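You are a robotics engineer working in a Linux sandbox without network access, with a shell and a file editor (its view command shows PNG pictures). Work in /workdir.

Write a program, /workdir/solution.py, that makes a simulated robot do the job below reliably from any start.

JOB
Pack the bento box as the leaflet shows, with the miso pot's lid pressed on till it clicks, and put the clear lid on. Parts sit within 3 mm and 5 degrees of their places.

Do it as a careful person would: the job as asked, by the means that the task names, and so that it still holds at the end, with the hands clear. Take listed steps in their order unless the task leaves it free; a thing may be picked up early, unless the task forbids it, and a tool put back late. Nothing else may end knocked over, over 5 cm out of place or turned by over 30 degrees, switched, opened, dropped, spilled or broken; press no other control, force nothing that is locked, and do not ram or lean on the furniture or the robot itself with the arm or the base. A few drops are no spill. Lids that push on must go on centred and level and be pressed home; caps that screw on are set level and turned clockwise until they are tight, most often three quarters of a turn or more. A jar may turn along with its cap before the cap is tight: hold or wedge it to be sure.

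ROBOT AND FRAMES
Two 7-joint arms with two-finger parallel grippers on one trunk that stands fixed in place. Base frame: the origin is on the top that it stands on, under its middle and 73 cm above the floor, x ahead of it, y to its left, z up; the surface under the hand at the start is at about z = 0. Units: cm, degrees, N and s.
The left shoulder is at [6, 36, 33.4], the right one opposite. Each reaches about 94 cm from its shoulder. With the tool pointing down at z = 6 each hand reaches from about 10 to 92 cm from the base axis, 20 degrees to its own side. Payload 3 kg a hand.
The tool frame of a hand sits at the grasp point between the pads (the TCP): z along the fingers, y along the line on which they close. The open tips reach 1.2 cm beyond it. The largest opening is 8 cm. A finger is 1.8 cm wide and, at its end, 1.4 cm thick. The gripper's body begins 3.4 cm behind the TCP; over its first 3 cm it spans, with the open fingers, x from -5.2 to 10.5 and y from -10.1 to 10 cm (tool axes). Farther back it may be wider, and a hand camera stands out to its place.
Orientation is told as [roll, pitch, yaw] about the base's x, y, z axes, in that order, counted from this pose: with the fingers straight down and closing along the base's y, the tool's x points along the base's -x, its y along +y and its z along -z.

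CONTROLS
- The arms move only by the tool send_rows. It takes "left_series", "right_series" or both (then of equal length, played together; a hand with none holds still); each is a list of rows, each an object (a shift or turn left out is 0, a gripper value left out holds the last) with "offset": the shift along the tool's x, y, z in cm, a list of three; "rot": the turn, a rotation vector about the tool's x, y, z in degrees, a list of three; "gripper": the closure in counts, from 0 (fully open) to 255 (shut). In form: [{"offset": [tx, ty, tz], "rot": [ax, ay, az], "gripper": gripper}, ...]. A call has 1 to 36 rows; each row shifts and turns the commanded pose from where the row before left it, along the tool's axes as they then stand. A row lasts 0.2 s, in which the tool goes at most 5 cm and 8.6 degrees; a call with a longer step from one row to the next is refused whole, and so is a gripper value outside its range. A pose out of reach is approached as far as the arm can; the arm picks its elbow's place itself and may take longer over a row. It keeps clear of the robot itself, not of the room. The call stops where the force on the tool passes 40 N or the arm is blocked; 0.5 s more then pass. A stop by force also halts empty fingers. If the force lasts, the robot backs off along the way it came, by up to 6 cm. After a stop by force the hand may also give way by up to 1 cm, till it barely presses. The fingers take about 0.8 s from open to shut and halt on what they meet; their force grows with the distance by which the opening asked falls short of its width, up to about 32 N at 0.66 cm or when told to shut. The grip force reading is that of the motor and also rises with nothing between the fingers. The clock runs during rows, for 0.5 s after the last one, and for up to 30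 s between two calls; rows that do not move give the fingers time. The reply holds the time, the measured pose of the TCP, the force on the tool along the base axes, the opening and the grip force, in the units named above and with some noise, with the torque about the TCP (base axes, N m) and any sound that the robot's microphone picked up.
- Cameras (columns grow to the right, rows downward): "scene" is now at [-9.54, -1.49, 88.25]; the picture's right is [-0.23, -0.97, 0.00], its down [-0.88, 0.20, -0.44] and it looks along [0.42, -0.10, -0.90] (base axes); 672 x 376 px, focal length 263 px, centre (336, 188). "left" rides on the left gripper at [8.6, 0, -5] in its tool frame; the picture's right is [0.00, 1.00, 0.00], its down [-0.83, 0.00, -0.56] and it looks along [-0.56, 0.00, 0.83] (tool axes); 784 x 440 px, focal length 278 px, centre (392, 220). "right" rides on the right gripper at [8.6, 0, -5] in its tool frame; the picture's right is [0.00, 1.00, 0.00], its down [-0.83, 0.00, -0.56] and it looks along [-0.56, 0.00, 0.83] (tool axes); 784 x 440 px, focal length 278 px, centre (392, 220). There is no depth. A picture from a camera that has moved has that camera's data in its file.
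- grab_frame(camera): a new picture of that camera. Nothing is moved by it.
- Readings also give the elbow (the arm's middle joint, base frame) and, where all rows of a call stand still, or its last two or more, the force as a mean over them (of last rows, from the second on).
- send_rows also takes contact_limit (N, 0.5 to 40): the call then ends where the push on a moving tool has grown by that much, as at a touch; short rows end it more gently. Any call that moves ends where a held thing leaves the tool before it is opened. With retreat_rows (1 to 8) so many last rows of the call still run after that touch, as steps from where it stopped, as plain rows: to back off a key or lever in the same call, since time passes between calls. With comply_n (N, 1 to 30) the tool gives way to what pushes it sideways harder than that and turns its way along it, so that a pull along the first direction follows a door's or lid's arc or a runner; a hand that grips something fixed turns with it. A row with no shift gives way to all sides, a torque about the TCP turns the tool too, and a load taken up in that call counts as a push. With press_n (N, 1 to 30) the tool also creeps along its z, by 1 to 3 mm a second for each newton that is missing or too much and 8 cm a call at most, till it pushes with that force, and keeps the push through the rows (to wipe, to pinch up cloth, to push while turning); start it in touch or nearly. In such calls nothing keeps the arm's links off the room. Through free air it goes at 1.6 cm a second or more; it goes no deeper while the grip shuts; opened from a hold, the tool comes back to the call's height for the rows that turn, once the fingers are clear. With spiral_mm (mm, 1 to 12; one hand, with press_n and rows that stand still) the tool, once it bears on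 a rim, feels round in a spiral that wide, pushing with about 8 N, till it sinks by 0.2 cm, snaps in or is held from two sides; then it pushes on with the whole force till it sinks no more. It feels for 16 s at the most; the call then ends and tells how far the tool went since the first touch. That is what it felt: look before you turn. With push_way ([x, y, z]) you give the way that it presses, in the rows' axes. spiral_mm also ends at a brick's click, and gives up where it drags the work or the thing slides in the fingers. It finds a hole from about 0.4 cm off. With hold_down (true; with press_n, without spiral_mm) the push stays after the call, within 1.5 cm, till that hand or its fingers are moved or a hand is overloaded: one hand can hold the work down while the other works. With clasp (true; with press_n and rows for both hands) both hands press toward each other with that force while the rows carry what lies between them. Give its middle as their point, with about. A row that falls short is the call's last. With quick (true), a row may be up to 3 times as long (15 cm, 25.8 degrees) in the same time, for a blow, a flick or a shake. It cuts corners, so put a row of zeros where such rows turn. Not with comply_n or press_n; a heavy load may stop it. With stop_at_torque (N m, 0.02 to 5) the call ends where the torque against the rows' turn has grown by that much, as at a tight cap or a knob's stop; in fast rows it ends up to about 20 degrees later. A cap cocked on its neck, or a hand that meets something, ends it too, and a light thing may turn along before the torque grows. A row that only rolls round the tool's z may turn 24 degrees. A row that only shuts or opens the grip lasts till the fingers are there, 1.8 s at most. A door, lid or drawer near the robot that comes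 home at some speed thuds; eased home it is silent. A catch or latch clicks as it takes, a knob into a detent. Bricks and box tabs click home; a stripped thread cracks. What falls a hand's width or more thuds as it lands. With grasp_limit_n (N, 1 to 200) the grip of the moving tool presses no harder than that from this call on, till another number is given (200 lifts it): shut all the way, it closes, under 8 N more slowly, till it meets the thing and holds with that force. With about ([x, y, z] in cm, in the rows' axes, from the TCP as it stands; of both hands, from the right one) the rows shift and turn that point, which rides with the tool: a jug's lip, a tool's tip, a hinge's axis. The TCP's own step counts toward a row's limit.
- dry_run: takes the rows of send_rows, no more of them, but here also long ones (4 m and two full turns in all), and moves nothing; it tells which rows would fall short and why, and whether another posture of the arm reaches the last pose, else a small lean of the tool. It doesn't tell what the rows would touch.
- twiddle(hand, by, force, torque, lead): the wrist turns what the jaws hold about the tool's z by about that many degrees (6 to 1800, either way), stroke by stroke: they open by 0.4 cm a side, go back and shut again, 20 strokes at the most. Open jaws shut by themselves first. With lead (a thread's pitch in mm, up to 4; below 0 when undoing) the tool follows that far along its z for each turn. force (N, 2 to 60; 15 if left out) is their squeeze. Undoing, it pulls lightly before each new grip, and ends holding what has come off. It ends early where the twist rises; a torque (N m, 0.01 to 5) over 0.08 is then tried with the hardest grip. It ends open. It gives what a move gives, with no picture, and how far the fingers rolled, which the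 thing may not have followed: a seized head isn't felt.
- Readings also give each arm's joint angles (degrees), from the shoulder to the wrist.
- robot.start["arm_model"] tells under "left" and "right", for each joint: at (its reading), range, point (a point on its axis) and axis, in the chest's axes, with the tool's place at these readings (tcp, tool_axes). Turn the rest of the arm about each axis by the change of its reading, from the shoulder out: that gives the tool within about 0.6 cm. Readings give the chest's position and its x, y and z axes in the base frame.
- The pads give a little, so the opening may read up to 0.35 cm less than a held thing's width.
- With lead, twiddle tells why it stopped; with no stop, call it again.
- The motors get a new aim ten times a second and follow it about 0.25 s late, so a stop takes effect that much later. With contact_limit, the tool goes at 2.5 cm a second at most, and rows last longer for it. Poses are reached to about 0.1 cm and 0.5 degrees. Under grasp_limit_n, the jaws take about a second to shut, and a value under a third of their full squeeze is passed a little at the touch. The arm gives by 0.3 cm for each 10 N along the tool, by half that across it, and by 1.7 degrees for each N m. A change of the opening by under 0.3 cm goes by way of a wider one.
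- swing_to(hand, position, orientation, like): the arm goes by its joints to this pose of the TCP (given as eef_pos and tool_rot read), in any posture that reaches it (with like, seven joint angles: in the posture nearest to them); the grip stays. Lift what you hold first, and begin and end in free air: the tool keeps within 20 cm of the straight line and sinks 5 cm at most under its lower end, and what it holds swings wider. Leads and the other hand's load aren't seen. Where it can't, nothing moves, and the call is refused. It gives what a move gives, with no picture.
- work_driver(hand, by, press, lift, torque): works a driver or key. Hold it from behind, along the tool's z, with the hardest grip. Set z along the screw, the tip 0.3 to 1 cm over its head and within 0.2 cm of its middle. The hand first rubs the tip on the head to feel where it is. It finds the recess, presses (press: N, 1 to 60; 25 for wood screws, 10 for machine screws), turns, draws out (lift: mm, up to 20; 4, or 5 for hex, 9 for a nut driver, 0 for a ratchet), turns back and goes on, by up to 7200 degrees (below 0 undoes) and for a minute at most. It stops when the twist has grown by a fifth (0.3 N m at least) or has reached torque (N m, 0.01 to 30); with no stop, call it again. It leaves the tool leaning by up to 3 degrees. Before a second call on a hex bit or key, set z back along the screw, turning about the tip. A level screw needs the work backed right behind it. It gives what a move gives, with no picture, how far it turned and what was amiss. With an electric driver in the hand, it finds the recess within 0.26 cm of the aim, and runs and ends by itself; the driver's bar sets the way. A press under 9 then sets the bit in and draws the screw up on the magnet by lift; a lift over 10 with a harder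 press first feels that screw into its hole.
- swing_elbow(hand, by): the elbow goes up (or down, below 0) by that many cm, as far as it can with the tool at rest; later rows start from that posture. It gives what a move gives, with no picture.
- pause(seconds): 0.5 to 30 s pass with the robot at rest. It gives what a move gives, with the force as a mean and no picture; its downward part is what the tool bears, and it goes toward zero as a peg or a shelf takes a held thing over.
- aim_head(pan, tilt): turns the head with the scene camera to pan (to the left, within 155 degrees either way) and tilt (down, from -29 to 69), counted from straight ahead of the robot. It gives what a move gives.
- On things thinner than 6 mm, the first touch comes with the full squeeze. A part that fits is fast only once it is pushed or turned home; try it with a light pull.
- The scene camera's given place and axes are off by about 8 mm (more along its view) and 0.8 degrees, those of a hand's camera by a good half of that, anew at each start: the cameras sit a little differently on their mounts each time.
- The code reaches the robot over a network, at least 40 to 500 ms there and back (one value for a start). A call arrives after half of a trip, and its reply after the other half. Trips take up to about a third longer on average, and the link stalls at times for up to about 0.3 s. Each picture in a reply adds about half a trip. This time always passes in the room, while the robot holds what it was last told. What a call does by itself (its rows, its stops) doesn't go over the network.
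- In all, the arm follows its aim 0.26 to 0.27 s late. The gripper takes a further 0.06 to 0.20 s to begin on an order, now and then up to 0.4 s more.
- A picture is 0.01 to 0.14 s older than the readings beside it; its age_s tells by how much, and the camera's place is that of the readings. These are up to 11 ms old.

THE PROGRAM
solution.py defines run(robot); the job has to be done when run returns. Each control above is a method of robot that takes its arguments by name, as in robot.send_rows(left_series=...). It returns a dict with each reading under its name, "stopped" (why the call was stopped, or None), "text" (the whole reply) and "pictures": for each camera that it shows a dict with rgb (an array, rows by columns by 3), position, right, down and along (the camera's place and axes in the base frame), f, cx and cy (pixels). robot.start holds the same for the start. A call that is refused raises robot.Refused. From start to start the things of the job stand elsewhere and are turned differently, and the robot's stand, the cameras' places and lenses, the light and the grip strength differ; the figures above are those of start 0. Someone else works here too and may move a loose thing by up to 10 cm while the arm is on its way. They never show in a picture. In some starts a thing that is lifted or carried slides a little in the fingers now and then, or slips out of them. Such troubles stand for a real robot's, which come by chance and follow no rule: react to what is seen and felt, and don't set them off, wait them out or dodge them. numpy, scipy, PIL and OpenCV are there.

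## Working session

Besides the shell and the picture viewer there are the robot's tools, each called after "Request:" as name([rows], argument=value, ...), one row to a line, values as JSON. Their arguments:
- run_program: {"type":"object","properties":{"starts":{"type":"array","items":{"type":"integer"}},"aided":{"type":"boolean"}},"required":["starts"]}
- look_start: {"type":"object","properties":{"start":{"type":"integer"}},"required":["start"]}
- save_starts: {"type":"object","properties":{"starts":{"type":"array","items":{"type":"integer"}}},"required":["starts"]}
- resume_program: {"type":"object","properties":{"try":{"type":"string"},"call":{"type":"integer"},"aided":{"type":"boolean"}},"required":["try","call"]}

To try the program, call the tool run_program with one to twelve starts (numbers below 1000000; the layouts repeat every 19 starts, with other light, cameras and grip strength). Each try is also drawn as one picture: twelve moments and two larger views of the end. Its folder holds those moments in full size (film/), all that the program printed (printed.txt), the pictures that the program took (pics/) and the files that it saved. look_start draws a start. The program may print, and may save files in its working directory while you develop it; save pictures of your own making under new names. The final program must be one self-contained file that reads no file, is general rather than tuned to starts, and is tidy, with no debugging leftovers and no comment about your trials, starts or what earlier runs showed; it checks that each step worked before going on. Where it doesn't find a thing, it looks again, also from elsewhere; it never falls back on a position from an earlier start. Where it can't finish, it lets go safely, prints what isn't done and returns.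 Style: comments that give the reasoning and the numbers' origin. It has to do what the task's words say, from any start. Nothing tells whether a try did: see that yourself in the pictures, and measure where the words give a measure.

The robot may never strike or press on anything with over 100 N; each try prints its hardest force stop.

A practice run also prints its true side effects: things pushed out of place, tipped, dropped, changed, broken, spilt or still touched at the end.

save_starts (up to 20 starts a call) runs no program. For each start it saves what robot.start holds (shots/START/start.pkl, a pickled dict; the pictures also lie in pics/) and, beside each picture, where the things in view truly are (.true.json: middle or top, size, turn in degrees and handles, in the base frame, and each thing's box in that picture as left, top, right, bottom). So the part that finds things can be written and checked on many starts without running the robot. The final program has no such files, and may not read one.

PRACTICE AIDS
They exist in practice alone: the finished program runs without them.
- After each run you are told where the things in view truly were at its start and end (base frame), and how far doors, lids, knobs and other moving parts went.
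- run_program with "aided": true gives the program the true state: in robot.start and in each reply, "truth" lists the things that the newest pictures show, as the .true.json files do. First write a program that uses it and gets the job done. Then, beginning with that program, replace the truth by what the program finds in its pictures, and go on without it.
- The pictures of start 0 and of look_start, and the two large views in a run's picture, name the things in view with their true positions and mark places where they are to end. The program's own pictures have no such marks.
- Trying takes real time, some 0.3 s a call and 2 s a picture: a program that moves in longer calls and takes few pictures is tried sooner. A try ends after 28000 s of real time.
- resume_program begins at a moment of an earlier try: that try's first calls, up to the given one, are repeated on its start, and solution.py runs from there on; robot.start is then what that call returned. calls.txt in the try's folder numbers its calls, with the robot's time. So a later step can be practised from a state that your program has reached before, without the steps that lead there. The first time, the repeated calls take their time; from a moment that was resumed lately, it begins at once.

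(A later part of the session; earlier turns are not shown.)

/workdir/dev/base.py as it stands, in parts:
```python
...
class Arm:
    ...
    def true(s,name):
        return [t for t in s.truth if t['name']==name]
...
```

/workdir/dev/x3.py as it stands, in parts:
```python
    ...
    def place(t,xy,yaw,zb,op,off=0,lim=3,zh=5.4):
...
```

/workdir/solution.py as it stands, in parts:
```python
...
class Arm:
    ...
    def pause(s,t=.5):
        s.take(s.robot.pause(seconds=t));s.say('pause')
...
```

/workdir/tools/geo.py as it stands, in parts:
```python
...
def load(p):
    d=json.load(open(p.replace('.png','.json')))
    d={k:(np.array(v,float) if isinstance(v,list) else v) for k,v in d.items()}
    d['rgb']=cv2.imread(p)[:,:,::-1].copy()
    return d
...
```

View /workdir/view/plan.png

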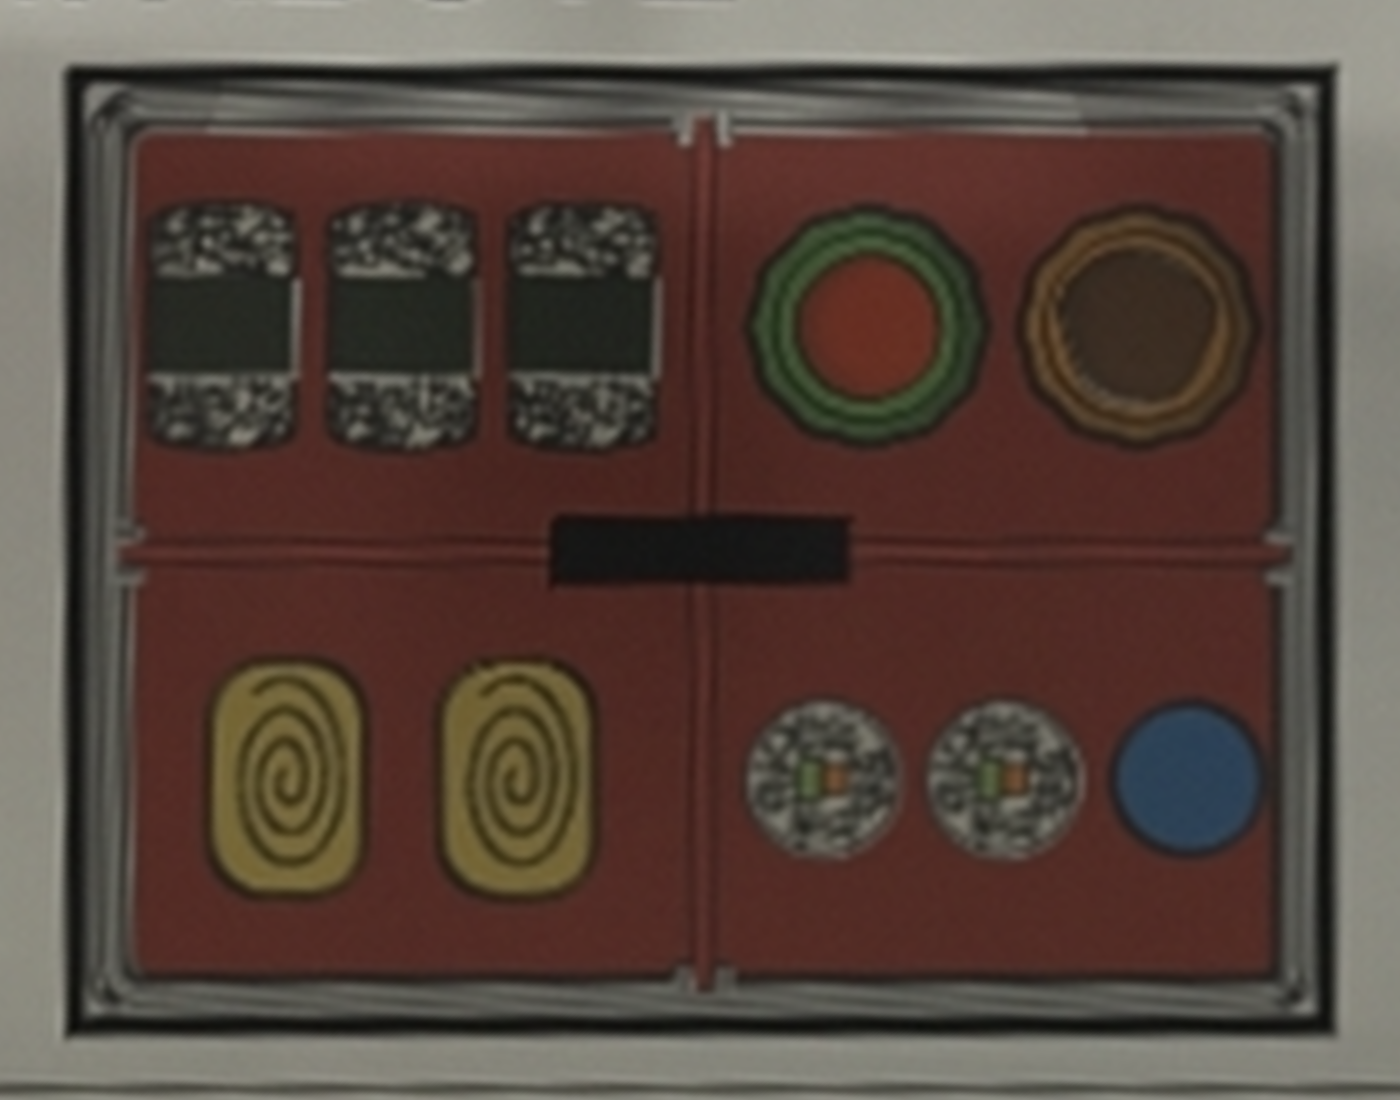

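```bash
cd /workdir && python3 - <<'E'
import json,pickle,numpy as np
for s in (3,10):
    d=json.load(open(f'shots/{s}/pics/000_scene.true.json'))
    L=d if isinstance(d,list) else d.get('things',d)
    for t in L: print({k:v for k,v in t.items() if 'box' not in k})
    if s==3: print()
    break
for s in range(19):
    st=pickle.load(open(f'shots/{s}/start.pkl','rb'))
    print(s,st['left_eef_pos'],st['right_eef_pos'],st['chest position'],st['pictures']['right']['f'],st['pictures']['left']['f'])
E
ls runs/005_start0/pics | grep png | tr '\n' ' '; cat tools/mont.py
```

```text
{'name': 'bento box', 'centre': [30.7, -3.3, 2.4], 'size': [24.4, 18.4, 4.8], 'yaw': -86.0, 'tilt': 0, 'foot_top_z': [0.0, 4.8]}
{'name': 'long divider', 'centre': [47.6, -39.0, 2.9], 'size': [23.4, 0.4, 3.8], 'yaw': -93.0, 'tilt': 0, 'foot_top_z': [1.0, 4.8]}
{'name': 'short divider', 'centre': [44.0, -38.9, 2.9], 'size': [17.4, 0.4, 3.8], 'yaw': -93.0, 'tilt': 0, 'foot_top_z': [1.0, 4.8]}
{'name': 'rice roll', 'centre': [40.5, 29.1, 2.3], 'size': [3.0, 5.0, 3.0], 'yaw': -103.0, 'tilt': 0, 'foot_top_z': [0.8, 3.8]}
{'name': 'rice roll', 'centre': [39.0, 22.7, 2.3], 'size': [3.0, 5.0, 3.0], 'yaw': -103.0, 'tilt': 0, 'foot_top_z': [0.8, 3.8]}
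{'name': 'rice roll', 'centre': [37.6, 16.4, 2.3], 'size': [3.0, 5.0, 3.0], 'yaw': -103.0, 'tilt': 0, 'foot_top_z': [0.8, 3.8]}
{'name': 'omelette slice', 'centre': [31.0, 24.6, 2.0], 'size': [3.2, 4.8, 2.4], 'yaw': -103.0, 'tilt': 0, 'foot_top_z': [0.8, 3.2]}
{'name': 'omelette slice', 'centre': [29.6, 18.3, 2.0], 'size': [3.2, 4.8, 2.4], 'yaw': -103.0, 'tilt': 0, 'foot_top_z': [0.8, 3.2]}
{'name': 'sushi roll', 'centre': [23.9, 26.2, 2.1], 'size': [3.1, 3.1, 2.6], 'yaw': -103.0, 'tilt': 0, 'foot_top_z': [0.8, 3.4]}
{'name': 'sushi roll', 'centre': [22.5, 19.9, 2.1], 'size': [3.1, 3.1, 2.6], 'yaw': -103.0, 'tilt': 0, 'foot_top_z': [0.8, 3.4]}
{'name': 'cherry tomato', 'centre': [25.5, 32.8, 2.1], 'size': [2.9, 2.9, 2.6], 'yaw': -103.0, 'tilt': 0, 'foot_top_z': [0.8, 3.4]}
{'name': 'meatball', 'centre': [32.6, 31.1, 2.2], 'size': [3.1, 3.1, 2.8], 'yaw': -103.0, 'tilt': 0, 'foot_top_z': [0.8, 3.6]}
{'name': 'green side cup', 'centre': [45.7, 7.0, 1.0], 'size': [4.8, 4.7, 2.1], 'yaw': -93.0, 'tilt': 0, 'foot_top_z': [0.0, 2.1]}
{'name': 'orange side cup', 'centre': [45.1, -0.6, 1.0], 'size': [4.8, 4.7, 2.1], 'yaw': -87.0, 'tilt': 0, 'foot_top_z': [0.0, 2.1]}
{'name': 'miso pot', 'centre': [47.7, -8.2, 1.3], 'size': [2.8, 2.8, 2.6], 'yaw': -91.0, 'tilt': 0, 'foot_top_z': [0.0, 2.6]}
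{'name': 'bento lid', 'centre': [26.8, -31.9, 1.7], 'size': [25.4, 19.4, 3.3], 'yaw': -90.0, 'tilt': 0, 'foot_top_z': [0.0, 3.3]}

0 [55.32, 30.0, 34.84] [54.72, -21.99, 34.98] [-0.0, -0.01, 33.39] 278.5 278.5
1 [55.01, 34.73, 24.71] [65.88, -19.87, 33.04] [-0.0, -0.0, 33.38] 278.5 278.5
2 [58.19, 36.25, 33.9] [51.66, -14.27, 35.14] [-0.01, -0.01, 33.42] 278.5 278.5
3 [51.66, 31.85, 30.25] [59.51, -13.64, 30.77] [-0.01, 0.0, 33.4] 278.5 278.5
4 [54.37, 42.13, 25.99] [55.49, -7.27, 31.46] [0.02, -0.01, 33.4] 278.5 278.5
5 [54.76, 38.89, 24.26] [66.67, -19.43, 30.19] [0.01, 0.02, 33.4] 278.5 278.5
6 [47.93, 34.58, 33.18] [57.55, -13.8, 27.22] [-0.02, 0.01, 33.41] 278.5 278.5
7 [54.19, 39.73, 25.29] [66.63, -19.58, 31.87] [-0.01, 0.03, 33.42] 278.5 278.5
8 [53.43, 39.97, 33.33] [55.64, -13.0, 27.57] [-0.01, -0.02, 33.41] 278.5 278.5
9 [49.71, 28.19, 28.84] [63.26, -12.89, 28.43] [-0.0, 0.0, 33.39] 278.5 278.5
10 [32.33, 44.84, 32.59] [55.26, 8.96, 31.95] [-0.01, -0.0, 33.39] 278.5 278.5
11 [51.54, 27.55, 34.51] [53.84, -15.13, 28.45] [-0.0, -0.01, 33.39] 278.5 278.5
12 [48.05, 27.01, 32.09] [49.71, -13.08, 34.69] [-0.01, -0.01, 33.39] 278.5 278.5
13 [50.24, 44.6, 32.78] [65.67, -11.23, 28.8] [0.0, -0.01, 33.39] 278.5 278.5
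14 [47.44, 27.63, 33.27] [62.09, -8.57, 28.25] [-0.01, 0.01, 33.41] 278.5 278.5
15 [52.72, 34.05, 33.16] [59.57, -13.5, 31.37] [0.02, -0.01, 33.41] 278.5 278.5
16 [50.76, 42.55, 27.74] [58.58, -12.75, 24.92] [0.0, -0.01, 33.39] 278.5 278.5
17 [63.49, 23.57, 34.42] [52.15, -28.03, 27.59] [0.0, 0.01, 33.4] 278.5 278.5
18 [57.51, 29.44, 31.22] [54.21, -17.68, 29.09] [-0.0, -0.0, 33.39] 278.5 278.5
000_left.png 000_right.png 000_scene.png 003_left.png 007_right.png 010_right.png 014_right.png 017_right.png 021_right.png 024_right.png 028_right.png 031_right.png 035_right.png 038_right.png 042_right.png 046_right.png 049_right.png 053_right.png 056_right.png 060_right.png 063_right.png 067_right.png 070_right.png 074_right.png 077_right.png 081_right.png 086_right.png 089_right.png 093_right.png 096_right.png 097_scene.png import sys, cv2, numpy as np
def mont(imgs, cols):
    h=max(i.shape[0] for i in imgs); w=max(i.shape[1] for i in imgs)
    rows=(len(imgs)+cols-1)//cols
    M=np.zeros((rows*h,cols*w,3),np.uint8)
    for k,i in enumerate(imgs):
        r,c=divmod(k,cols); M[r*h:r*h+i.shape[0],c*w:c*w+i.shape[1]]=i
    return M
if __name__=='__main__':
    out=sys.argv[1]; cols=int(sys.argv[2]); sc=float(sys.argv[3])
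    ims=[]
    for f in sys.argv[4:]:
        i=cv2.imread(f); i=cv2.resize(i,None,fx=sc,fy=sc,interpolation=cv2.INTER_CUBIC if sc>1 else cv2.INTER_AREA)
        cv2.putText(i,f[-40:],(3,12),0,0.4,(0,255,255),1); ims.append(i)
    cv2.imwrite(out,mont(ims,cols))
```

```bash
mkdir -p /workdir/src && cd /workdir/src && cat > 00_head.py <<'E'
"""Packs the bento box as its leaflet shows. Units: cm, degrees, N."""
from collections import namedtuple
from dataclasses import dataclass

import cv2
import numpy as np
from scipy.optimize import least_squares
from scipy.spatial.transform import Rotation

# A thing's pose is [x, y, height of its foot, yaw]; a tool's pose is
# [x, y, z, yaw, pitch], the pitch being a lean about the line on which it closes.


@dataclass(frozen=True)
class Part:
    name: str
    size: tuple          # along its own x, y and z; the fingers close along y
    period: int          # turn after which it is the same again; 0 for a round thing
    bite: float = 0.0    # how far the finger tips go down past its top
    force: float = 8.0   # squeeze: food is soft, the cups are thin
    drop: float = 0.0    # height from which it is let go in the box


# The fingers flare out 1.7 cm above their tips and would wedge against the box's
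# wall, so the long pieces are held by their top 0.8 cm and let go a little above
# the floor. A ball is let go with the tips still above its cup's rim.
BOX = Part('bento box', (24.4, 18.4, 4.8), 180)
LONG_DIVIDER = Part('long divider', (23.4, 0.4, 3.8), 180, 1.7, 30)
SHORT_DIVIDER = Part('short divider', (17.4, 0.4, 3.8), 180, 1.7, 30)
RICE = Part('rice roll', (3.0, 5.0, 3.0), 180, 0.9, 8, 0.15)
OMELETTE = Part('omelette slice', (3.2, 4.8, 2.4), 180, 0.75, 8, 0.35)
GREEN_CUP = Part('green side cup', (4.75, 4.75, 2.1), 0, 0.6, 5, 0.4)
ORANGE_CUP = Part('orange side cup', (4.75, 4.75, 2.1), 0, 0.6, 5, 0.4)
MEATBALL = Part('meatball', (3.1, 3.1, 2.8), 0, 1.65, 6, 0.95)
TOMATO = Part('cherry tomato', (2.9, 2.9, 2.6), 0, 1.55, 6, 1.05)
SUSHI = Part('sushi roll', (3.1, 3.1, 2.6), 360, 1.6, 6, 0.05)
POT = Part('miso pot', (2.8, 2.8, 2.6), 0, 1.6, 8, 0.05)
POT_LID = Part('pot lid', (3.1, 3.1, 1.1), 0, 0.8, 15)
CLEAR_LID = Part('bento lid', (25.4, 19.4, 3.3), 180, 1.3, 200)

FLOOR = 0.5        # the box's floor above the table
BOARD = 0.8        # the chopping board's top above the table
CUP_FLOOR = 0.15   # a cup's floor above its foot

# The leaflet's steps in their order, each with its place as measured on the
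# leaflet's plan: from the box's middle to the right, away from the reader, up, turn.
Step = namedtuple('Step', 'part place')
LEAFLET = [
    Step(LONG_DIVIDER, (0, 0, FLOOR, 0)),
    Step(SHORT_DIVIDER, (0, 0, FLOOR, 90)),
    Step(RICE, (-9.6, 4.5, FLOOR, 0)),
    Step(RICE, (-6.0, 4.5, FLOOR, 0)),
    Step(RICE, (-2.4, 4.5, FLOOR, 0)),
    Step(OMELETTE, (-8.3, -4.5, FLOOR, 0)),
    Step(OMELETTE, (-3.7, -4.5, FLOOR, 0)),
    Step(ORANGE_CUP, (8.7, 4.5, FLOOR, 0)),
    Step(GREEN_CUP, (3.3, 4.5, FLOOR, 0)),
    Step(MEATBALL, (8.7, 4.5, FLOOR + CUP_FLOOR, 0)),
    Step(TOMATO, (3.3, 4.5, FLOOR + CUP_FLOOR, 0)),
    Step(SUSHI, (2.4, -4.5, FLOOR, 0)),
    Step(SUSHI, (6.0, -4.5, FLOOR, 0)),
    Step(POT, (9.6, -4.5, FLOOR, 0)),
]


class Trouble(Exception):
    """A step that could not be done."""


def wrap(angle, period=360):
    return (angle + period / 2) % period - period / 2


def heading(yaw):
    return np.array([np.cos(np.radians(yaw)), np.sin(np.radians(yaw))])


def bearing(vector):
    return np.degrees(np.arctan2(vector[1], vector[0]))


def apart(a, b):
    """Distance between two places, seen from above."""
    return float(np.hypot(a[0] - b[0], a[1] - b[1]))


def placed(pose, points):
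    """Points of a thing's own frame, in the base frame."""
    c, s = heading(pose[3])
    return np.asarray(points, float) @ np.array([[c, s, 0], [-s, c, 0], [0, 0, 1]]) + pose[:3]


def compose(pose, inner):
    """The pose of what sits at `inner` in the frame of a thing at `pose`."""
    return np.append(placed(pose, inner[:3]), pose[3] + inner[3])


def relative(pose, other):
    """The pose `other` in the frame of a thing at `pose`."""
    c, s = heading(pose[3])
    x, y, z = other[:3] - pose[:3]
    return np.array([c * x + s * y, c * y - s * x, z, other[3] - pose[3]])


E
cat > 10_arm.py <<'E'
# ------------------------------------------------------------------ the arms

SHOULDERS = {'left': np.array([6.0, 36.0, 33.4]), 'right': np.array([6.0, -36.0, 33.4])}
CAMERA_MOUNT = np.array([8.6, 0.0, -5.0])
CAMERA_DOWN = 34     # the pitch at which a hand's camera looks straight down
TIP = 1.2            # the finger tips beyond the TCP
TRAVEL = 10.5        # TCP height at which what is held clears the box's rim by 2 cm


def tool_axes(yaw, pitch, roll=0.0):
    turn = Rotation.from_euler('xyz', [roll, pitch, yaw], degrees=True)
    return turn.as_matrix() @ np.diag([-1.0, 1.0, -1.0])


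def tool_for_camera(x, y, z, yaw, pitch):
    """The tool's pose that puts its camera at x, y, z."""
    return np.r_[np.array([x, y, z]) - tool_axes(yaw, pitch) @ CAMERA_MOUNT, yaw, pitch]


def raised(tool, z):
    return np.r_[tool[:2], z, tool[3:]]


class Arm:
    """One arm. Rows are steps from the commanded pose, so that pose is tracked here."""

    def __init__(self, robot, side):
        self.robot, self.side = robot, side
        self.sign = 1 if side == 'right' else -1
        self.shoulder = SHOULDERS[side]
        self.other_shoulder = SHOULDERS['left' if side == 'right' else 'right']
        self.aim = np.zeros(5)
        self._read(robot.start)
        self._adopt()

    def _read(self, reply):
        def reading(name):
            return reply[f'{self.side}_{name}']
        roll, pitch, yaw = reading('tool_rot')
        self.at = np.r_[reading('eef_pos'), self.aim[3] + wrap(yaw - self.aim[3]), pitch]
        self.axes = tool_axes(yaw, pitch, roll)
        self.opening = reading('opening')
        self.joints = reading('joint angles')
        self.force = np.array(reply.get(f'{self.side}_mean force', reading('wrist_force')))
        self.text = reply.get('text', '')

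    def _adopt(self):
        """After a stop, or a pose out of reach, the robot goes on from where it is."""
        self.aim, self.aim_axes = self.at.copy(), self.axes.copy()

    def _rows(self, way, step, turn):
        """Rows through the poses of `way`, each with the pose that it ends at."""
        rows, last, axes = [], self.aim, self.aim_axes
        for goal in way:
            start = last
            count = max(np.linalg.norm(goal[:3] - start[:3]) / step,
                        np.linalg.norm(goal[3:] - start[3:]) / turn, 1)
            for pose in np.linspace(start, goal, int(np.ceil(count)) + 1)[1:]:
                new_axes = tool_axes(*pose[3:])
                rot = Rotation.from_matrix(axes.T @ new_axes).as_rotvec(degrees=True)
                row = {'offset': (axes.T @ (pose[:3] - last[:3])).tolist(), 'rot': rot.tolist()}
                rows.append((row, pose))
                last, axes = pose, new_axes
        return rows

    def _send(self, rows, **options):
        reply = self.robot.send_rows(**{f'{self.side}_series': rows}, **options)
        self._read(reply)
        return reply['stopped']

    def move(self, *way, step=4.0, opening=None, **options):
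        """Goes through the poses in straight lines. Tells whether it got to the last."""
        rows = self._rows([np.asarray(pose, float) for pose in way], step, turn=7.0)
        if opening is not None:
            rows[0][0]['gripper'] = self._counts(opening)
        for first in range(0, len(rows), 36):
            batch = rows[first:first + 36]
            self.aim = batch[-1][1]
            self.aim_axes = tool_axes(*self.aim[3:])
            stopped = self._send([row for row, _ in batch], **options)
            if (stopped or np.linalg.norm(self.at[:3] - self.aim[:3]) > 0.6
                    or np.abs(self.at[3:] - self.aim[3:]).max() > 3):
                self._adopt()
                return False
        return True

    def feel_to(self, goal, limit=3.0):
        """Goes slowly to `goal`, unless it touches something with `limit` first."""
        return self.move(goal, step=0.5, contact_limit=limit)

    def trim(self, goal, limit=3.0, within=0.06):
        """Poses are reached to about 1 mm; what is read to be left of that is taken out."""
        for _ in range(3):
            error = goal - self.at
            if np.linalg.norm(error[:3]) < within and abs(error[3]) < 0.3:
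                break
            if not self.feel_to(self.aim + error, limit):
                return False
        return True

    @staticmethod
    def _counts(opening):
        return int(round(255 * (1 - min(max(opening, 0), 8) / 8)))

    def open_to(self, opening):
        if self._send([{'gripper': self._counts(opening)}]):
            self._adopt()

    def shut(self, force):
        if self._send([{'gripper': 255}], grasp_limit_n=force):
            self._adopt()

    def rest(self, seconds=0.5):
        self._read(self.robot.pause(seconds=seconds))

    def azimuth(self, place):
        return bearing(place[:2] - self.shoulder[:2])

    def yaw_for(self, place, yaw):
        """`yaw` plus the whole turns that the last joint needs (its range: -209 to 119)."""
        middle = self.azimuth(place) + self.sign * 45
        return middle + wrap(yaw - middle)

    def at_ease(self, tool):
        """Whether the arm gets there with its elbow up and its last joint off the stops.

        From the arm's model: the wrist is 20.7 behind the TCP and 8.8 to the side
        of the tool's axis, and can be from 21.1 to 71.9 away from the shoulder.
        """
        along = tool_axes(*tool[3:])[:, 2]
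        flange = tool[:3] - 20.7 * along - self.shoulder
        outward = np.append(flange[:2], 0)
        outward -= (outward @ along) * along
        wrist = np.linalg.norm(flange - 8.8 * outward / np.linalg.norm(outward))
        twist = tool[3] - self.azimuth(tool) - self.sign * 45
        return 21.6 < wrist < 70.3 and abs(twist) < 145

    def can_follow(self, *way):
        """Asks the robot whether all of this way is in reach and clear of itself."""
        rows = [row for row, _ in self._rows(way, step=25.0, turn=60.0)]
        return 'fall short' not in self.robot.dry_run(**{f'{self.side}_series': rows})['text']

    def route(self, start, goal):
        """A way from one pose to another: up, across and down.

        It bends round the arm's own shoulder, which the tool can't come near, and
        near the other arm's base it goes straight in and out, without turning.
        """
        height = max(TRAVEL, min(start[2], goal[2]))
        ends = []
        for pose in (start, goal):
            above = raised(pose, max(height, pose[2]))
            away = above[:2] - self.other_shoulder[:2]
            gap = np.linalg.norm(away)
            clear = above.copy()
            clear[:2] += away / gap * max(23.0 - gap, 0)
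            ends.append((above, clear))
        (rise, leave), (arrive, come) = ends
        count = int(apart(leave, come) / 12) + 2
        across = np.linspace(leave, come, count)
        radii = np.linspace(apart(leave, self.shoulder), apart(come, self.shoulder), count)
        angles = np.linspace(self.azimuth(leave), self.azimuth(come), count)
        across[:, :2] = self.shoulder[:2] + (radii * heading(angles)).T
        way, last = [], start
        for pose in [rise, *across, arrive, goal]:
            if np.abs(pose - last).max() > 0.02:
                way.append(pose)
                last = pose
        return way or [goal]

    def travel(self, goal, **options):
        return self.move(*self.route(self.aim, np.asarray(goal, float)), **options)

    def park(self):
        """Waits high above its own side of the table, out of the other arm's way."""
        spot = np.array([46, -37, 44, 0, 0] if self.side == 'right' else [42, 46, 42, 0, 0], float)
        if np.abs(self.aim - spot).max() > 1:
            self.move(raised(self.aim, max(self.aim[2] + 4, 16)), spot)


E
cat > 30_job.py <<'E'
# ------------------------------------------------------------------ gripping

# tool: the tool's pose; width: of the thing between the fingers; opening: before closing.
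Grip = namedtuple('Grip', 'arm tool width opening')
HOVER = 4.6   # the last look is taken from this far above a grip


def hand_blocks(opening):
    """The hand as blocks (lowest and highest corner) in the tool's frame, for y >= 0."""
    inner = opening / 2
    return np.array([
        [[-0.9, inner, -0.5], [0.9, inner + 1.4, TIP]],          # pad
        [[-1.0, inner, -1.0], [1.0, inner + 1.75, -0.5]],        # the finger's flare
        [[-1.1, inner, -3.4], [1.1, inner + 2.4, -1.0]],         # its root
        [[-2.7, -1, -12], [2.7, 10.1, -3.4]],                    # body
        [[-5.7, -1, -12], [-2.7, 3.5, -5.2]],                    # electronics
        [[2.7, -1, -12], [11.0, 2.4, -5.7]]])                    # camera


def clearance(tool, opening, obstacles):
    """Least distance between the hand and the obstacles' points, or the board's level."""
    axes, blocks = tool_axes(*tool[3:]), hand_blocks(opening)
    lowest = tool[2] + np.minimum(blocks[3:, 0] * axes[2], blocks[3:, 1] * axes[2]).sum(1).min()
    points = (obstacles[np.hypot(*(obstacles[:, :2] - tool[:2]).T) < 15] - tool[:3]) @ axes
    points[:, 1] = np.abs(points[:, 1])
    beyond = np.maximum(blocks[:, None, 0] - points, points - blocks[:, None, 1])
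    gaps = np.linalg.norm(np.maximum(beyond, 0), axis=2) + np.minimum(beyond.max(2), 0)
    return min(gaps.min(initial=9.0), lowest - BOARD)


def wall_points(part, pose):
    """Points all over a thing's sides, down to the table."""
    a, b, height = part.size
    if part.period == 180:
        corners = np.array([[a, b], [-a, b], [-a, -b], [a, -b], [a, b]]) / 2
        outline = np.vstack([np.linspace(p, q, int(apart(p, q) / 0.5) + 2)
                             for p, q in zip(corners, corners[1:])])
    else:
        outline = heading(np.arange(0, 360, 12)).T * a / 2
    levels = np.arange(height, -pose[2], -0.6)
    return placed(pose, np.vstack([np.c_[outline, np.full(len(outline), z)] for z in levels]))


def carried(tool, grip_tool, pose):
    """Where a thing is with the tool at `tool`, if it was at `pose` when gripped."""
    return compose(tool[:4], relative(grip_tool[:4], pose))


def tool_to_put(goal, grip_tool, pose):
    """The tool's pose that brings a thing, gripped at `pose`, to `goal`."""
    return np.append(compose(goal, relative(pose, grip_tool[:4])), grip_tool[4])


# ------------------------------------------------------------------ the job

class Packer:

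    def __init__(self, robot):
        self.arms = {side: Arm(robot, side) for side in ('right', 'left')}
        self.sight = Sight(robot)
        self.box = None
        self.things = []     # [part, pose] of what waits to be packed
        self.active = None

    def use(self, arm):
        """Only one arm works at a time; the other one waits out of its way."""
        if arm is not self.active:
            for other in self.arms.values():
                if other is not arm:
                    other.park()
            self.active = arm
            if not self.sight.calibrated(arm):
                self.calibrate(arm)

    def look_from(self, arm, x, y, z, yaw, pitch, tag):
        tool = tool_for_camera(x, y, z, yaw, pitch)
        arm.travel(tool)
        return self.sight.look(arm, tag)

    def calibrate(self, arm):
        if self.box is None:
            arm.move(raised(arm.aim, 36))
            for x, y in ((36, -32), (34, -4), (29, 20)):
                self.look_from(arm, x, y, 36, 0, CAMERA_DOWN, 'survey')
            self.box = self.sight.truth_of(BOX)[0]
            self.things = [[p, q] for p in {s.part for s in LEAFLET} | {POT_LID, CLEAR_LID} for q in self.sight.truth_of(p)]
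        s = arm.sign
        for dx, dy, z, yaw, pitch in ((0, 0, 24, 0, 34), (-6, 0, 22, 0, 0), (0, -9 * s, 19, 90 * s, 0), (0, 0, 32, 90 * s, 34), (7, 0, 22, 180 * s, 0)):
            self.look_from(arm, self.box[0] + dx, self.box[1] + dy, z, yaw, pitch, 'calib')
        self.sight.done.add(arm.side)

    def obstacles(self, but):
        return np.vstack([wall_points(BOX, self.box)]
                         + [wall_points(*thing) for thing in self.things if thing is not but])

    def grips(self, arm, thing, pitches):
        """Ways for this arm to grip a thing from above, clear of its neighbours."""
        part, pose = thing
        obstacles = self.obstacles(thing)
        turns = (0, 90, 180, 270) if part.period == 180 else range(0, 360, 15)
        for pitch in pitches:
            for turn in turns:
                width = part.size[1] if turn % 180 == 0 else part.size[0]
                if width > 7 or part is CLEAR_LID:
                    continue
                # The short divider is held beside its slot, where the long one crosses.
                beside = 2.0 if part is SHORT_DIVIDER else 0.0
                height = part.size[2] - part.bite + TIP * np.cos(np.radians(pitch))
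                tool = np.append(compose(pose, np.array([beside, 0, height, turn])), pitch)
                tool[:2] += heading(tool[3]) * 0.8 * np.sin(np.radians(pitch))
                tool[3] = arm.yaw_for(tool, tool[3])
                if not (arm.at_ease(tool) and arm.at_ease(raised(tool, TRAVEL))):
                    continue
                for spare in (1.4, 0.9, 0.5):
                    if clearance(tool, width + spare, obstacles) > 0.15:
                        yield Grip(arm, tool, width, width + spare)
                        break

    def puts(self, grip, thing, goal):
        """Poses of the tool that set the thing at `goal`, fingers across the compartment."""
        part, pose = thing
        turn = goal[3] - pose[3]
        across = wrap(grip.tool[3] + turn - goal[3], 180)
        if part.period == 0:
            turns = [goal[3] - grip.tool[3], goal[3] - grip.tool[3] + 180]
        elif abs(across) > 1:
            turns = []
        elif part is OMELETTE:
            turns = [wrap(turn, 180)]
        else:
            turns = [turn, turn + 180][:360 // part.period]
        for turn in turns:
            tool = tool_to_put(np.append(goal[:3], pose[3] + turn), grip.tool, pose)
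            tool[3] = grip.arm.yaw_for(tool, tool[3])
            if grip.arm.at_ease(tool) and grip.arm.at_ease(raised(tool, TRAVEL)):
                yield tool

    def effort(self, grip):
        """How awkward a grip is. Beyond the box stands the leaflet, so there the
        hand's long side is kept parallel to it, with the camera toward the robot."""
        arm, tool = grip.arm, grip.tool
        cost = 100 * (arm.side == 'left') + 2 * abs(tool[4]) - 30 * (grip.opening - grip.width)
        if tool[0] > self.box[0] + 9 and abs(tool[1] - self.box[1]) < 25:
            cost += abs(wrap(tool[3]))
        else:
            cost += 0.3 * abs(tool[3] - 90 * arm.sign)
        return cost

    @staticmethod
    def off_the_bases(grip):
        """The robot keeps a hand's body 10 cm from the axis of the other arm's base."""
        blocks = hand_blocks(0)[3:]
        corners = np.array([[x, sign * high[1], high[2]] for low, high in blocks
                            for x in (low[0], high[0]) for sign in (-1, 0, 1)])
        points = corners @ tool_axes(*grip.tool[3:]).T + grip.tool[:3]
        return np.hypot(*(points[:, :2] - grip.arm.other_shoulder[:2]).T).min() > 9.5

    def choose(self, options):
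        """The first of the (grip, put) options that the robot confirms."""
        for grip, put in options[:10]:
            arm = grip.arm
            self.use(arm)
            if arm.can_follow(*arm.route(arm.aim, grip.tool), *arm.route(grip.tool, put)):
                return grip, put
            note('no', arm.side, grip.tool, put)
        return None

    def plan(self, thing, goal):
        """A grip and where to bring it: to the goal, or else to a spot that suits better."""
        direct = [(grip, put) for arm in self.arms.values()
                  for grip in self.grips(arm, thing, (0,)) if self.off_the_bases(grip)
                  for put in self.puts(grip, thing, goal)]
        direct.sort(key=lambda o: self.effort(o[0]) + 0.2 * abs(o[1][3] - 90 * o[0].arm.sign))
        choice = self.choose(direct)
        if choice:
            return *choice, True
        spot = self.free_spot(thing)
        detours = []
        for arm in self.arms.values():
            for grip in self.grips(arm, thing, (0, -10, -18, -25, -31, 15, 30, 40)):
                put = tool_to_put(spot, grip.tool, thing[1])
                if thing[0].period == 0:
                    put = tool_to_put(np.append(spot[:3], thing[1][3]), grip.tool, thing[1])
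                put[3] = arm.yaw_for(put, put[3])
                if (self.off_the_bases(grip) and arm.at_ease(put)
                        and clearance(put, grip.opening, self.obstacles(thing)) > 0.15):
                    detours.append((grip, put))
        detours.sort(key=lambda o: self.effort(o[0]))
        choice = self.choose(detours)
        if not choice:
            raise Trouble(f'the {thing[0].name} is out of reach')
        return *choice, False

    def free_spot(self, thing):
        spot = max(self.rice_spots, key=lambda p: apart(p, SHOULDERS['left'])).copy()
        spot[:2] = (spot[:2] * 2 + np.mean(self.rice_spots, 0)[:2]) / 3
        spot[3] = self.box[3]
        return spot

    def pick(self, thing, goal):
        part = thing[0]
        for _ in range(5):
            grip, put, direct = self.plan(thing, goal)
            arm = grip.arm
            note('pick', part.name, thing[1], arm.side, grip.tool, grip.opening, 'put', put, direct)
            before = thing[1]
            arm.travel(raised(grip.tool, grip.tool[2] + HOVER), opening=grip.opening)
            thing[1] = self.sight.measure(self.sight.look(arm, 'hover'), part, before)
            if apart(thing[1], before) > 0.8 or abs(wrap(thing[1][3] - before[3], part.period or 1)) > 8:
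                note('MOVED', thing[1])
                continue
            if part.period == 0:
                thing[1][3] = before[3]
            thing[1][3] = before[3] + wrap(thing[1][3] - before[3], part.period or 1)
            tool = tool_to_put(thing[1], grip.tool, before)
            if not arm.feel_to(tool + arm.aim - arm.at):
                note('TOUCH on the way down', arm.at, tool)
                arm.move(raised(arm.aim, TRAVEL))
                continue
            arm.trim(tool, within=0.12)
            arm.shut(part.force)
            self.sight.look(arm, 'grip')
            if abs(arm.opening - grip.width + 0.1) > 0.35:
                note('WIDTH', arm.opening)
                arm.open_to(grip.opening)
                arm.move(raised(arm.aim, TRAVEL))
                continue
            # The fingers have centred and squared it; along them it is where it was seen.
            held = relative(arm.at[:4], thing[1])
            held[1] = 0
            if part.period == 180:
                held[3] -= wrap(held[3], 90)
            target = carried(put, grip.tool, before)
            return grip, put, direct, held, target
        raise Trouble(f'the {part.name} could not be gripped')

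    def transfer(self, thing, place):
        part = thing[0]
        for _ in range(4):
            grip, put, direct, held, target = self.pick(thing, compose(self.box, np.array(place, float)))
            arm = grip.arm
            inner = relative(self.box, target)
            ok = arm.travel(raised(put, TRAVEL), step=3.0)
            view = self.sight.look(arm, 'carry')
            note('carried', ok, arm.opening, 'slide', self.sight.held(arm, part) - held)
            if not ok:
                note('TEXT', arm.text[-300:])
            if arm.opening < grip.width - 0.6 or not ok:
                arm.open_to(grip.opening)
                arm.move(raised(arm.aim, 20))
                view = self.sight.look(arm, 'lost')
                thing[1] = self.sight.measure(view, part, arm.at)
                note('LOST', thing[1], self.sight.raw)
                continue
            box = self.sight.measure(view, BOX, self.box)
            if apart(box, self.box) > 0.15:
                note('BOX MOVED', box)
            self.box = box
            if direct:
                target = compose(self.box, inner)
            tool = np.append(compose(target, relative(held, np.zeros(4))), put[4])
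            tool[3] = put[3] + wrap(tool[3] - put[3])
            if direct and part is POT_LID:
                self.cap(arm, tool, grip)
                return
            tool[2] += part.drop if direct else 0.05
            arm.trim(raised(tool, TRAVEL), within=0.3)
            limit = 6.0 if part in (LONG_DIVIDER, SHORT_DIVIDER) else 3.0
            if limit > 3:
                arm.feel_to(raised(tool + arm.aim - arm.at, 8.6))
                arm.trim(raised(tool, 8.6))
            down = arm.feel_to(raised(tool + arm.aim - arm.at, tool[2] + 0.4), limit)
            note('down', down, arm.at - tool, arm.force)
            down = down and arm.trim(tool, limit)
            note('trim', down, arm.at - tool, arm.force)
            arm.open_to(arm.opening + (0.45 if grip.width > 4 else 0.8))
            note('open', arm.at - tool, arm.force, arm.opening)
            arm.move(raised(arm.aim, TRAVEL), step=2.0)
            if direct:
                view = self.look_from(arm, *(self.box[:2] + target[:2]) / 2, 24, arm.aim[3], 24, 'check')
            else:
                view = self.sight.look(arm, 'staged')
            self.box = self.sight.measure(view, BOX, self.box)
            thing[1] = self.sight.measure(view, part, target)
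            note('RESULT', part.name, direct, relative(self.box, thing[1]) - place, self.sight.raw)
            if direct:
                return

    def cap(self, arm, tool, grip):
        tool = raised(tool, tool[2] + 1.2)
        arm.feel_to(tool + arm.aim - arm.at)
        arm.trim(tool)
        self.sight.look(arm, 'cap')
        for limit in (3, 8, 15, 25):
            ok = arm.feel_to(raised(arm.aim, tool[2] - 1.8), limit)
            self.sight.look(arm, 'cap')
            note('cap', limit, ok, arm.at - tool, arm.force, self.sight.raw_all('pot'), [l for l in arm.text.split('\n') if not l.startswith(('left', 'right', 'chest', 'head', 'clock'))])
            if 'click' in arm.text:
                break
        arm.open_to(arm.opening + 0.8)
        arm.move(raised(arm.aim, TRAVEL), step=2.0)
        self.look_from(arm, *(self.box[:2] + tool[:2]) / 2, 24, arm.aim[3], 24, 'check')

    def cover(self):
        arm = self.arms['right']
        self.use(arm)
        thing = next(t for t in self.things if t[0] is CLEAR_LID)
        view = self.look_from(arm, thing[1][0] + 3, thing[1][1], 24, 0, 34, 'lid')
        pose = self.sight.measure(view, CLEAR_LID, thing[1])
        for pitch in (0, 15, 25, 35, 42):
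            tool = np.append(compose(pose, np.array([0, 0, 3.1, 90])), pitch)
            tool[3] = wrap(tool[3], 180)
            if arm.at_ease(tool) and arm.at_ease(raised(tool, TRAVEL)):
                break
        note('lid', pose, tool)
        arm.travel(raised(tool, 8), opening=8)
        self.sight.look(arm, 'lid hover')
        note(arm.feel_to(tool), arm.trim(tool, within=0.12), arm.at - tool)
        arm.shut(200)
        self.sight.look(arm, 'lid grip')
        held = relative(arm.at[:4], pose)
        held[1] = 0
        goal = self.box + [0, 0, 4.0, 0]
        put = np.append(compose(goal, relative(held, np.zeros(4))), pitch)
        put[3] = wrap(put[3], 180)
        ok = arm.travel(raised(put, TRAVEL), step=3.0)
        self.sight.look(arm, 'lid carry')
        note('lid carried', ok, arm.opening, self.sight.held(arm, CLEAR_LID) - held, self.sight.raw)
        arm.trim(raised(put, TRAVEL))
        arm.feel_to(raised(arm.aim, 8.4))
        arm.trim(raised(put, 8.4))
        self.sight.look(arm, 'lid low')
        for limit in (3, 8, 15, 25):
            ok = arm.feel_to(raised(arm.aim, 5.5), limit)
            self.sight.look(arm, 'lid press')
            note('lid', limit, ok, arm.at, arm.force, self.sight.raw_all('bento'), [l for l in arm.text.split('\n') if not l.startswith(('left', 'right', 'chest', 'head', 'clock'))])
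        arm.open_to(8)
        arm.move(raised(arm.aim, 14))
        self.look_from(arm, *self.box[:2], 26, 0, 34, 'lid check')

    def pack(self):
        self.use(self.arms['right'])
        self.rice_spots = [t[1].copy() for t in self.things if t[0] is RICE]
        for step in LEAFLET + [Step(POT_LID, (9.6, -4.5, FLOOR + 2.0, 0))]:
            thing = min((t for t in self.things if t[0] is step.part), key=lambda t: apart(t[1], self.box))
            self.transfer(thing, step.place)
            self.things = [t for t in self.things if t is not thing]
        self.cover()
        for arm in self.arms.values():
            arm.park()


def run(robot):
    try:
        Packer(robot).pack()
    except Trouble as trouble:
        print('Not done:', trouble)
    print(' ' * 1500)
E
cat > 20_truth.py <<'E'
import pickle
np.set_printoptions(suppress=True,precision=2,linewidth=200)
def note(*a): print(*a)
class Sight:
    def __init__(s,robot): s.robot=robot;s.done=set();s.log=[];s.all=[];s.merge(robot.start['truth'])
    def merge(s,T):
        for t in T:
            if not any(u['name']==t['name'] and apart(u['centre'],t['centre'])<2 for u in s.all): s.all.append(t)
    def calibrated(s,arm): return arm.side in s.done
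    def look(s,arm,tag):
        g=s.robot.grab_frame(camera=arm.side);T=g['truth'];s.T=T
        if tag=='survey': s.merge(T)
        s.log.append(dict(tag=tag,side=arm.side,truth=T,at=arm.at,axes=arm.axes,opening=arm.opening));pickle.dump(s.log,open('log.pkl','wb'))
        return T
    def pose(s,t,part):
        y=t['yaw']
        if part.period==180: y=-90+wrap(y+90,180)
        return np.array([*t['centre'][:2],t['foot_top_z'][0],y],float)
    def truth_of(s,part): return [s.pose(t,part) for t in s.all if t['name']==part.name]
    def measure(s,T,part,near):
        c=[t for t in T if t['name']==part.name]
        if not c: print('NOT SEEN',part.name);return near.copy()
        t=min(c,key=lambda t:apart(t['centre'],near));s.raw=(t['centre'],t['yaw'],t['tilt'],t['foot_top_z']);return s.pose(t,part)
    def raw_all(s,w): return [(t['name'],t['centre'],t['yaw'],t['tilt'],t['foot_top_z']) for t in s.T if w in t['name']]
    def held(s,arm,part): return relative(arm.at[:4],s.measure(s.T,part,arm.at[:4]))

E
cd .. && cat src/00_head.py src/10_arm.py src/20_truth.py src/30_job.py > solution.py && python3 -c "import solution"
```

```text
(no output)
```

Request:
run_program(starts=[3], aided=true)

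```text
start 3: the program crashed; ended at 394 s after 287 calls; force stops 1, the hardest at 40 N; side effects: none; picture: runs/012_start3/film.png
truly, at the start (base frame, cm): bento box middle [30.7, -3.3, 2.4], turned -86.0 degrees; long divider middle [47.6, -39.0, 2.9], turned -93.0 degrees; short divider middle [44.0, -38.9, 2.9], turned -93.0 degrees; rice roll middle [40.5, 29.1, 2.3], turned -103.0 degrees; rice roll middle [39.0, 22.7, 2.3], turned -103.0 degrees; rice roll middle [37.6, 16.4, 2.3], turned -103.0 degrees; omelette slice middle [31.0, 24.6, 2.0], turned -103.0 degrees; omelette slice middle [29.6, 18.3, 2.0], turned -103.0 degrees; sushi roll middle [23.9, 26.2, 2.1], turned -103.0 degrees; sushi roll middle [22.5, 19.9, 2.1], turned -103.0 degrees; cherry tomato middle [25.5, 32.8, 2.1], turned -103.0 degrees; meatball middle [32.6, 31.1, 2.2], turned -103.0 degrees; green side cup middle [45.7, 7.0, 1.0], turned -93.0 degrees; orange side cup middle [45.1, -0.6, 1.0], turned -87.0 degrees; miso pot middle [47.7, -8.2, 1.3], turned -91.0 degrees; bento lid middle [26.8, -31.9, 1.7], turned -90.0 degrees
truly, at the end (base frame, cm): bento box middle [31.5, -3.2, 2.4], turned -85.0 degrees; long divider middle [30.3, -3.3, 2.4], turned -92.0 degrees; short divider middle [31.6, -3.2, 4.2], turned -175.0 degrees; rice roll middle [35.7, -0.5, 2.0], turned -85.0 degrees; rice roll middle [35.4, 3.1, 2.0], turned -85.0 degrees; rice roll middle [35.1, 6.8, 2.0], turned -85.0 degrees; omelette slice middle [26.7, 0.0, 1.7], turned -85.0 degrees; omelette slice middle [26.4, 4.6, 1.7], turned -85.0 degrees; sushi roll middle [27.7, -9.6, 1.8], turned -84.0 degrees; sushi roll middle [27.4, -5.9, 1.8], turned -92.0 degrees; cherry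 tomato middle [36.3, -6.1, 2.2], turned -130.0 degrees; meatball middle [36.8, -11.5, 2.3], turned -100.0 degrees; green side cup middle [36.1, -6.2, 1.5], turned 4.0 degrees; orange side cup middle [36.6, -11.3, 1.5], turned 5.0 degrees; miso pot middle [27.8, -13.2, 1.8], turned 6.0 degrees; bento lid middle [26.8, -31.9, 1.7], turned -90.0 degrees
 1.4]
open [ 0.21  0.03  2.79  0.1  -0.1 ] [-0.29 -0.06  0.65] 3.83
RESULT sushi roll True [-0.07  0.18  0.   -7.  ] ([27.4, -5.9, 1.8], -92.0, 0, [0.5, 3.1])
pick sushi roll [  23.9   26.2    0.8 -103. ] right [23.9 26.2  3.  77.   0. ] 4.5 put [27.54 -9.57  2.7  95.    0.  ] True
TOUCH on the way down [23.91 26.2   6.04 76.9   0.2 ] [23.9 26.2  3.  77.   0. ]
pick sushi roll [  23.9   26.2    0.8 -103. ] right [23.9 26.2  3.  77.   0. ] 4.5 put [27.54 -9.57  2.7  95.    0.  ] True
TOUCH on the way down [23.85 26.26  4.64 77.    0.2 ] [23.9 26.2  3.  77.   0. ]
no right [23.9 26.2  3.  77.   0. ] [27.54 -9.57  2.7  95.    0.  ]
pick sushi roll [  23.9   26.2    0.8 -103. ] right [23.9 26.2  3.  92.   0. ] 4.5 put [ 38.08  18.51   3.   110.     0.  ] False
carried True 3.05 slide [0.03 0.03 0.03 0.2 ]
down True [0.02 0.13 0.34 0.2  0.  ] [ 0.3  0.4 -0.2]
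trim True [-0.01  0.03  0.04  0.2   0.  ] [-0.5  1.4  0.1]
open [-0.01  0.03  0.04  0.2   0.  ] [-0.15 -0.13  0.04] 3.83
RESULT sushi roll False [-27.14  12.97   0.3    0.  ] ([38.1, 18.6, 2.1], -85.0, 0, [0.8, 3.4])
pick sushi roll [ 38.1  18.6   0.8 -85. ] right [38.1 18.6  3.  95.   0. ] 4.5 put [27.54 -9.57  2.7  95.    0.  ] True
carried True 3.08 slide [-0.01 -0.04  0.04  0.  ]
down False [ 0.18  0.08  2.76  0.5  -0.1 ] [0.2 0.3 0.3]
trim False [ 0.18  0.08  2.76  0.5  -0.1 ] [0.2 0.3 0.3]
open [ 0.19 -0.03  2.8   0.5   0.  ] [ 0.2  -0.3   0.21] 3.85
RESULT sushi roll True [0.04 0.16 0.   1.  ] ([27.7, -9.6, 1.8], -84.0, 0, [0.5, 3.1])
pick miso pot [ 47.7  -8.2   0.  -91. ] right [47.7 -8.2  2.2 -1.   0. ] 4.199999999999999 put [ 27.85 -13.16   2.7   95.     0.  ] True
carried True 2.75 slide [-0.08  0.03 -0.18  0.1 ]
down False [-0.08 -0.01  2.79  0.3  -0.1 ] [-0.4 -0.7  1.4]
trim False [-0.08 -0.01  2.79  0.3  -0.1 ] [-0.4 -0.7  1.4]
open [-0.08 -0.01  2.79  0.3  -0.1 ] [ 0.02 -0.08  0.26] 3.52
RESULT miso pot True [ 0.04 -0.06  0.   91.  ] ([27.8, -13.2, 1.8], 6.0, 0, [0.5, 3.1])
Traceback (most recent call last):
  File "solution.py", line 665, in run
    Packer(robot).pack()
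    ~~~~~~~~~~~~~~~~~~^^
  File "solution.py", line 655, in pack
    thing = min((t for t in self.things if t[0] is step.part), key=lambda t: apart(t[1], self.box))
ValueError: min() iterable argument is empty
```

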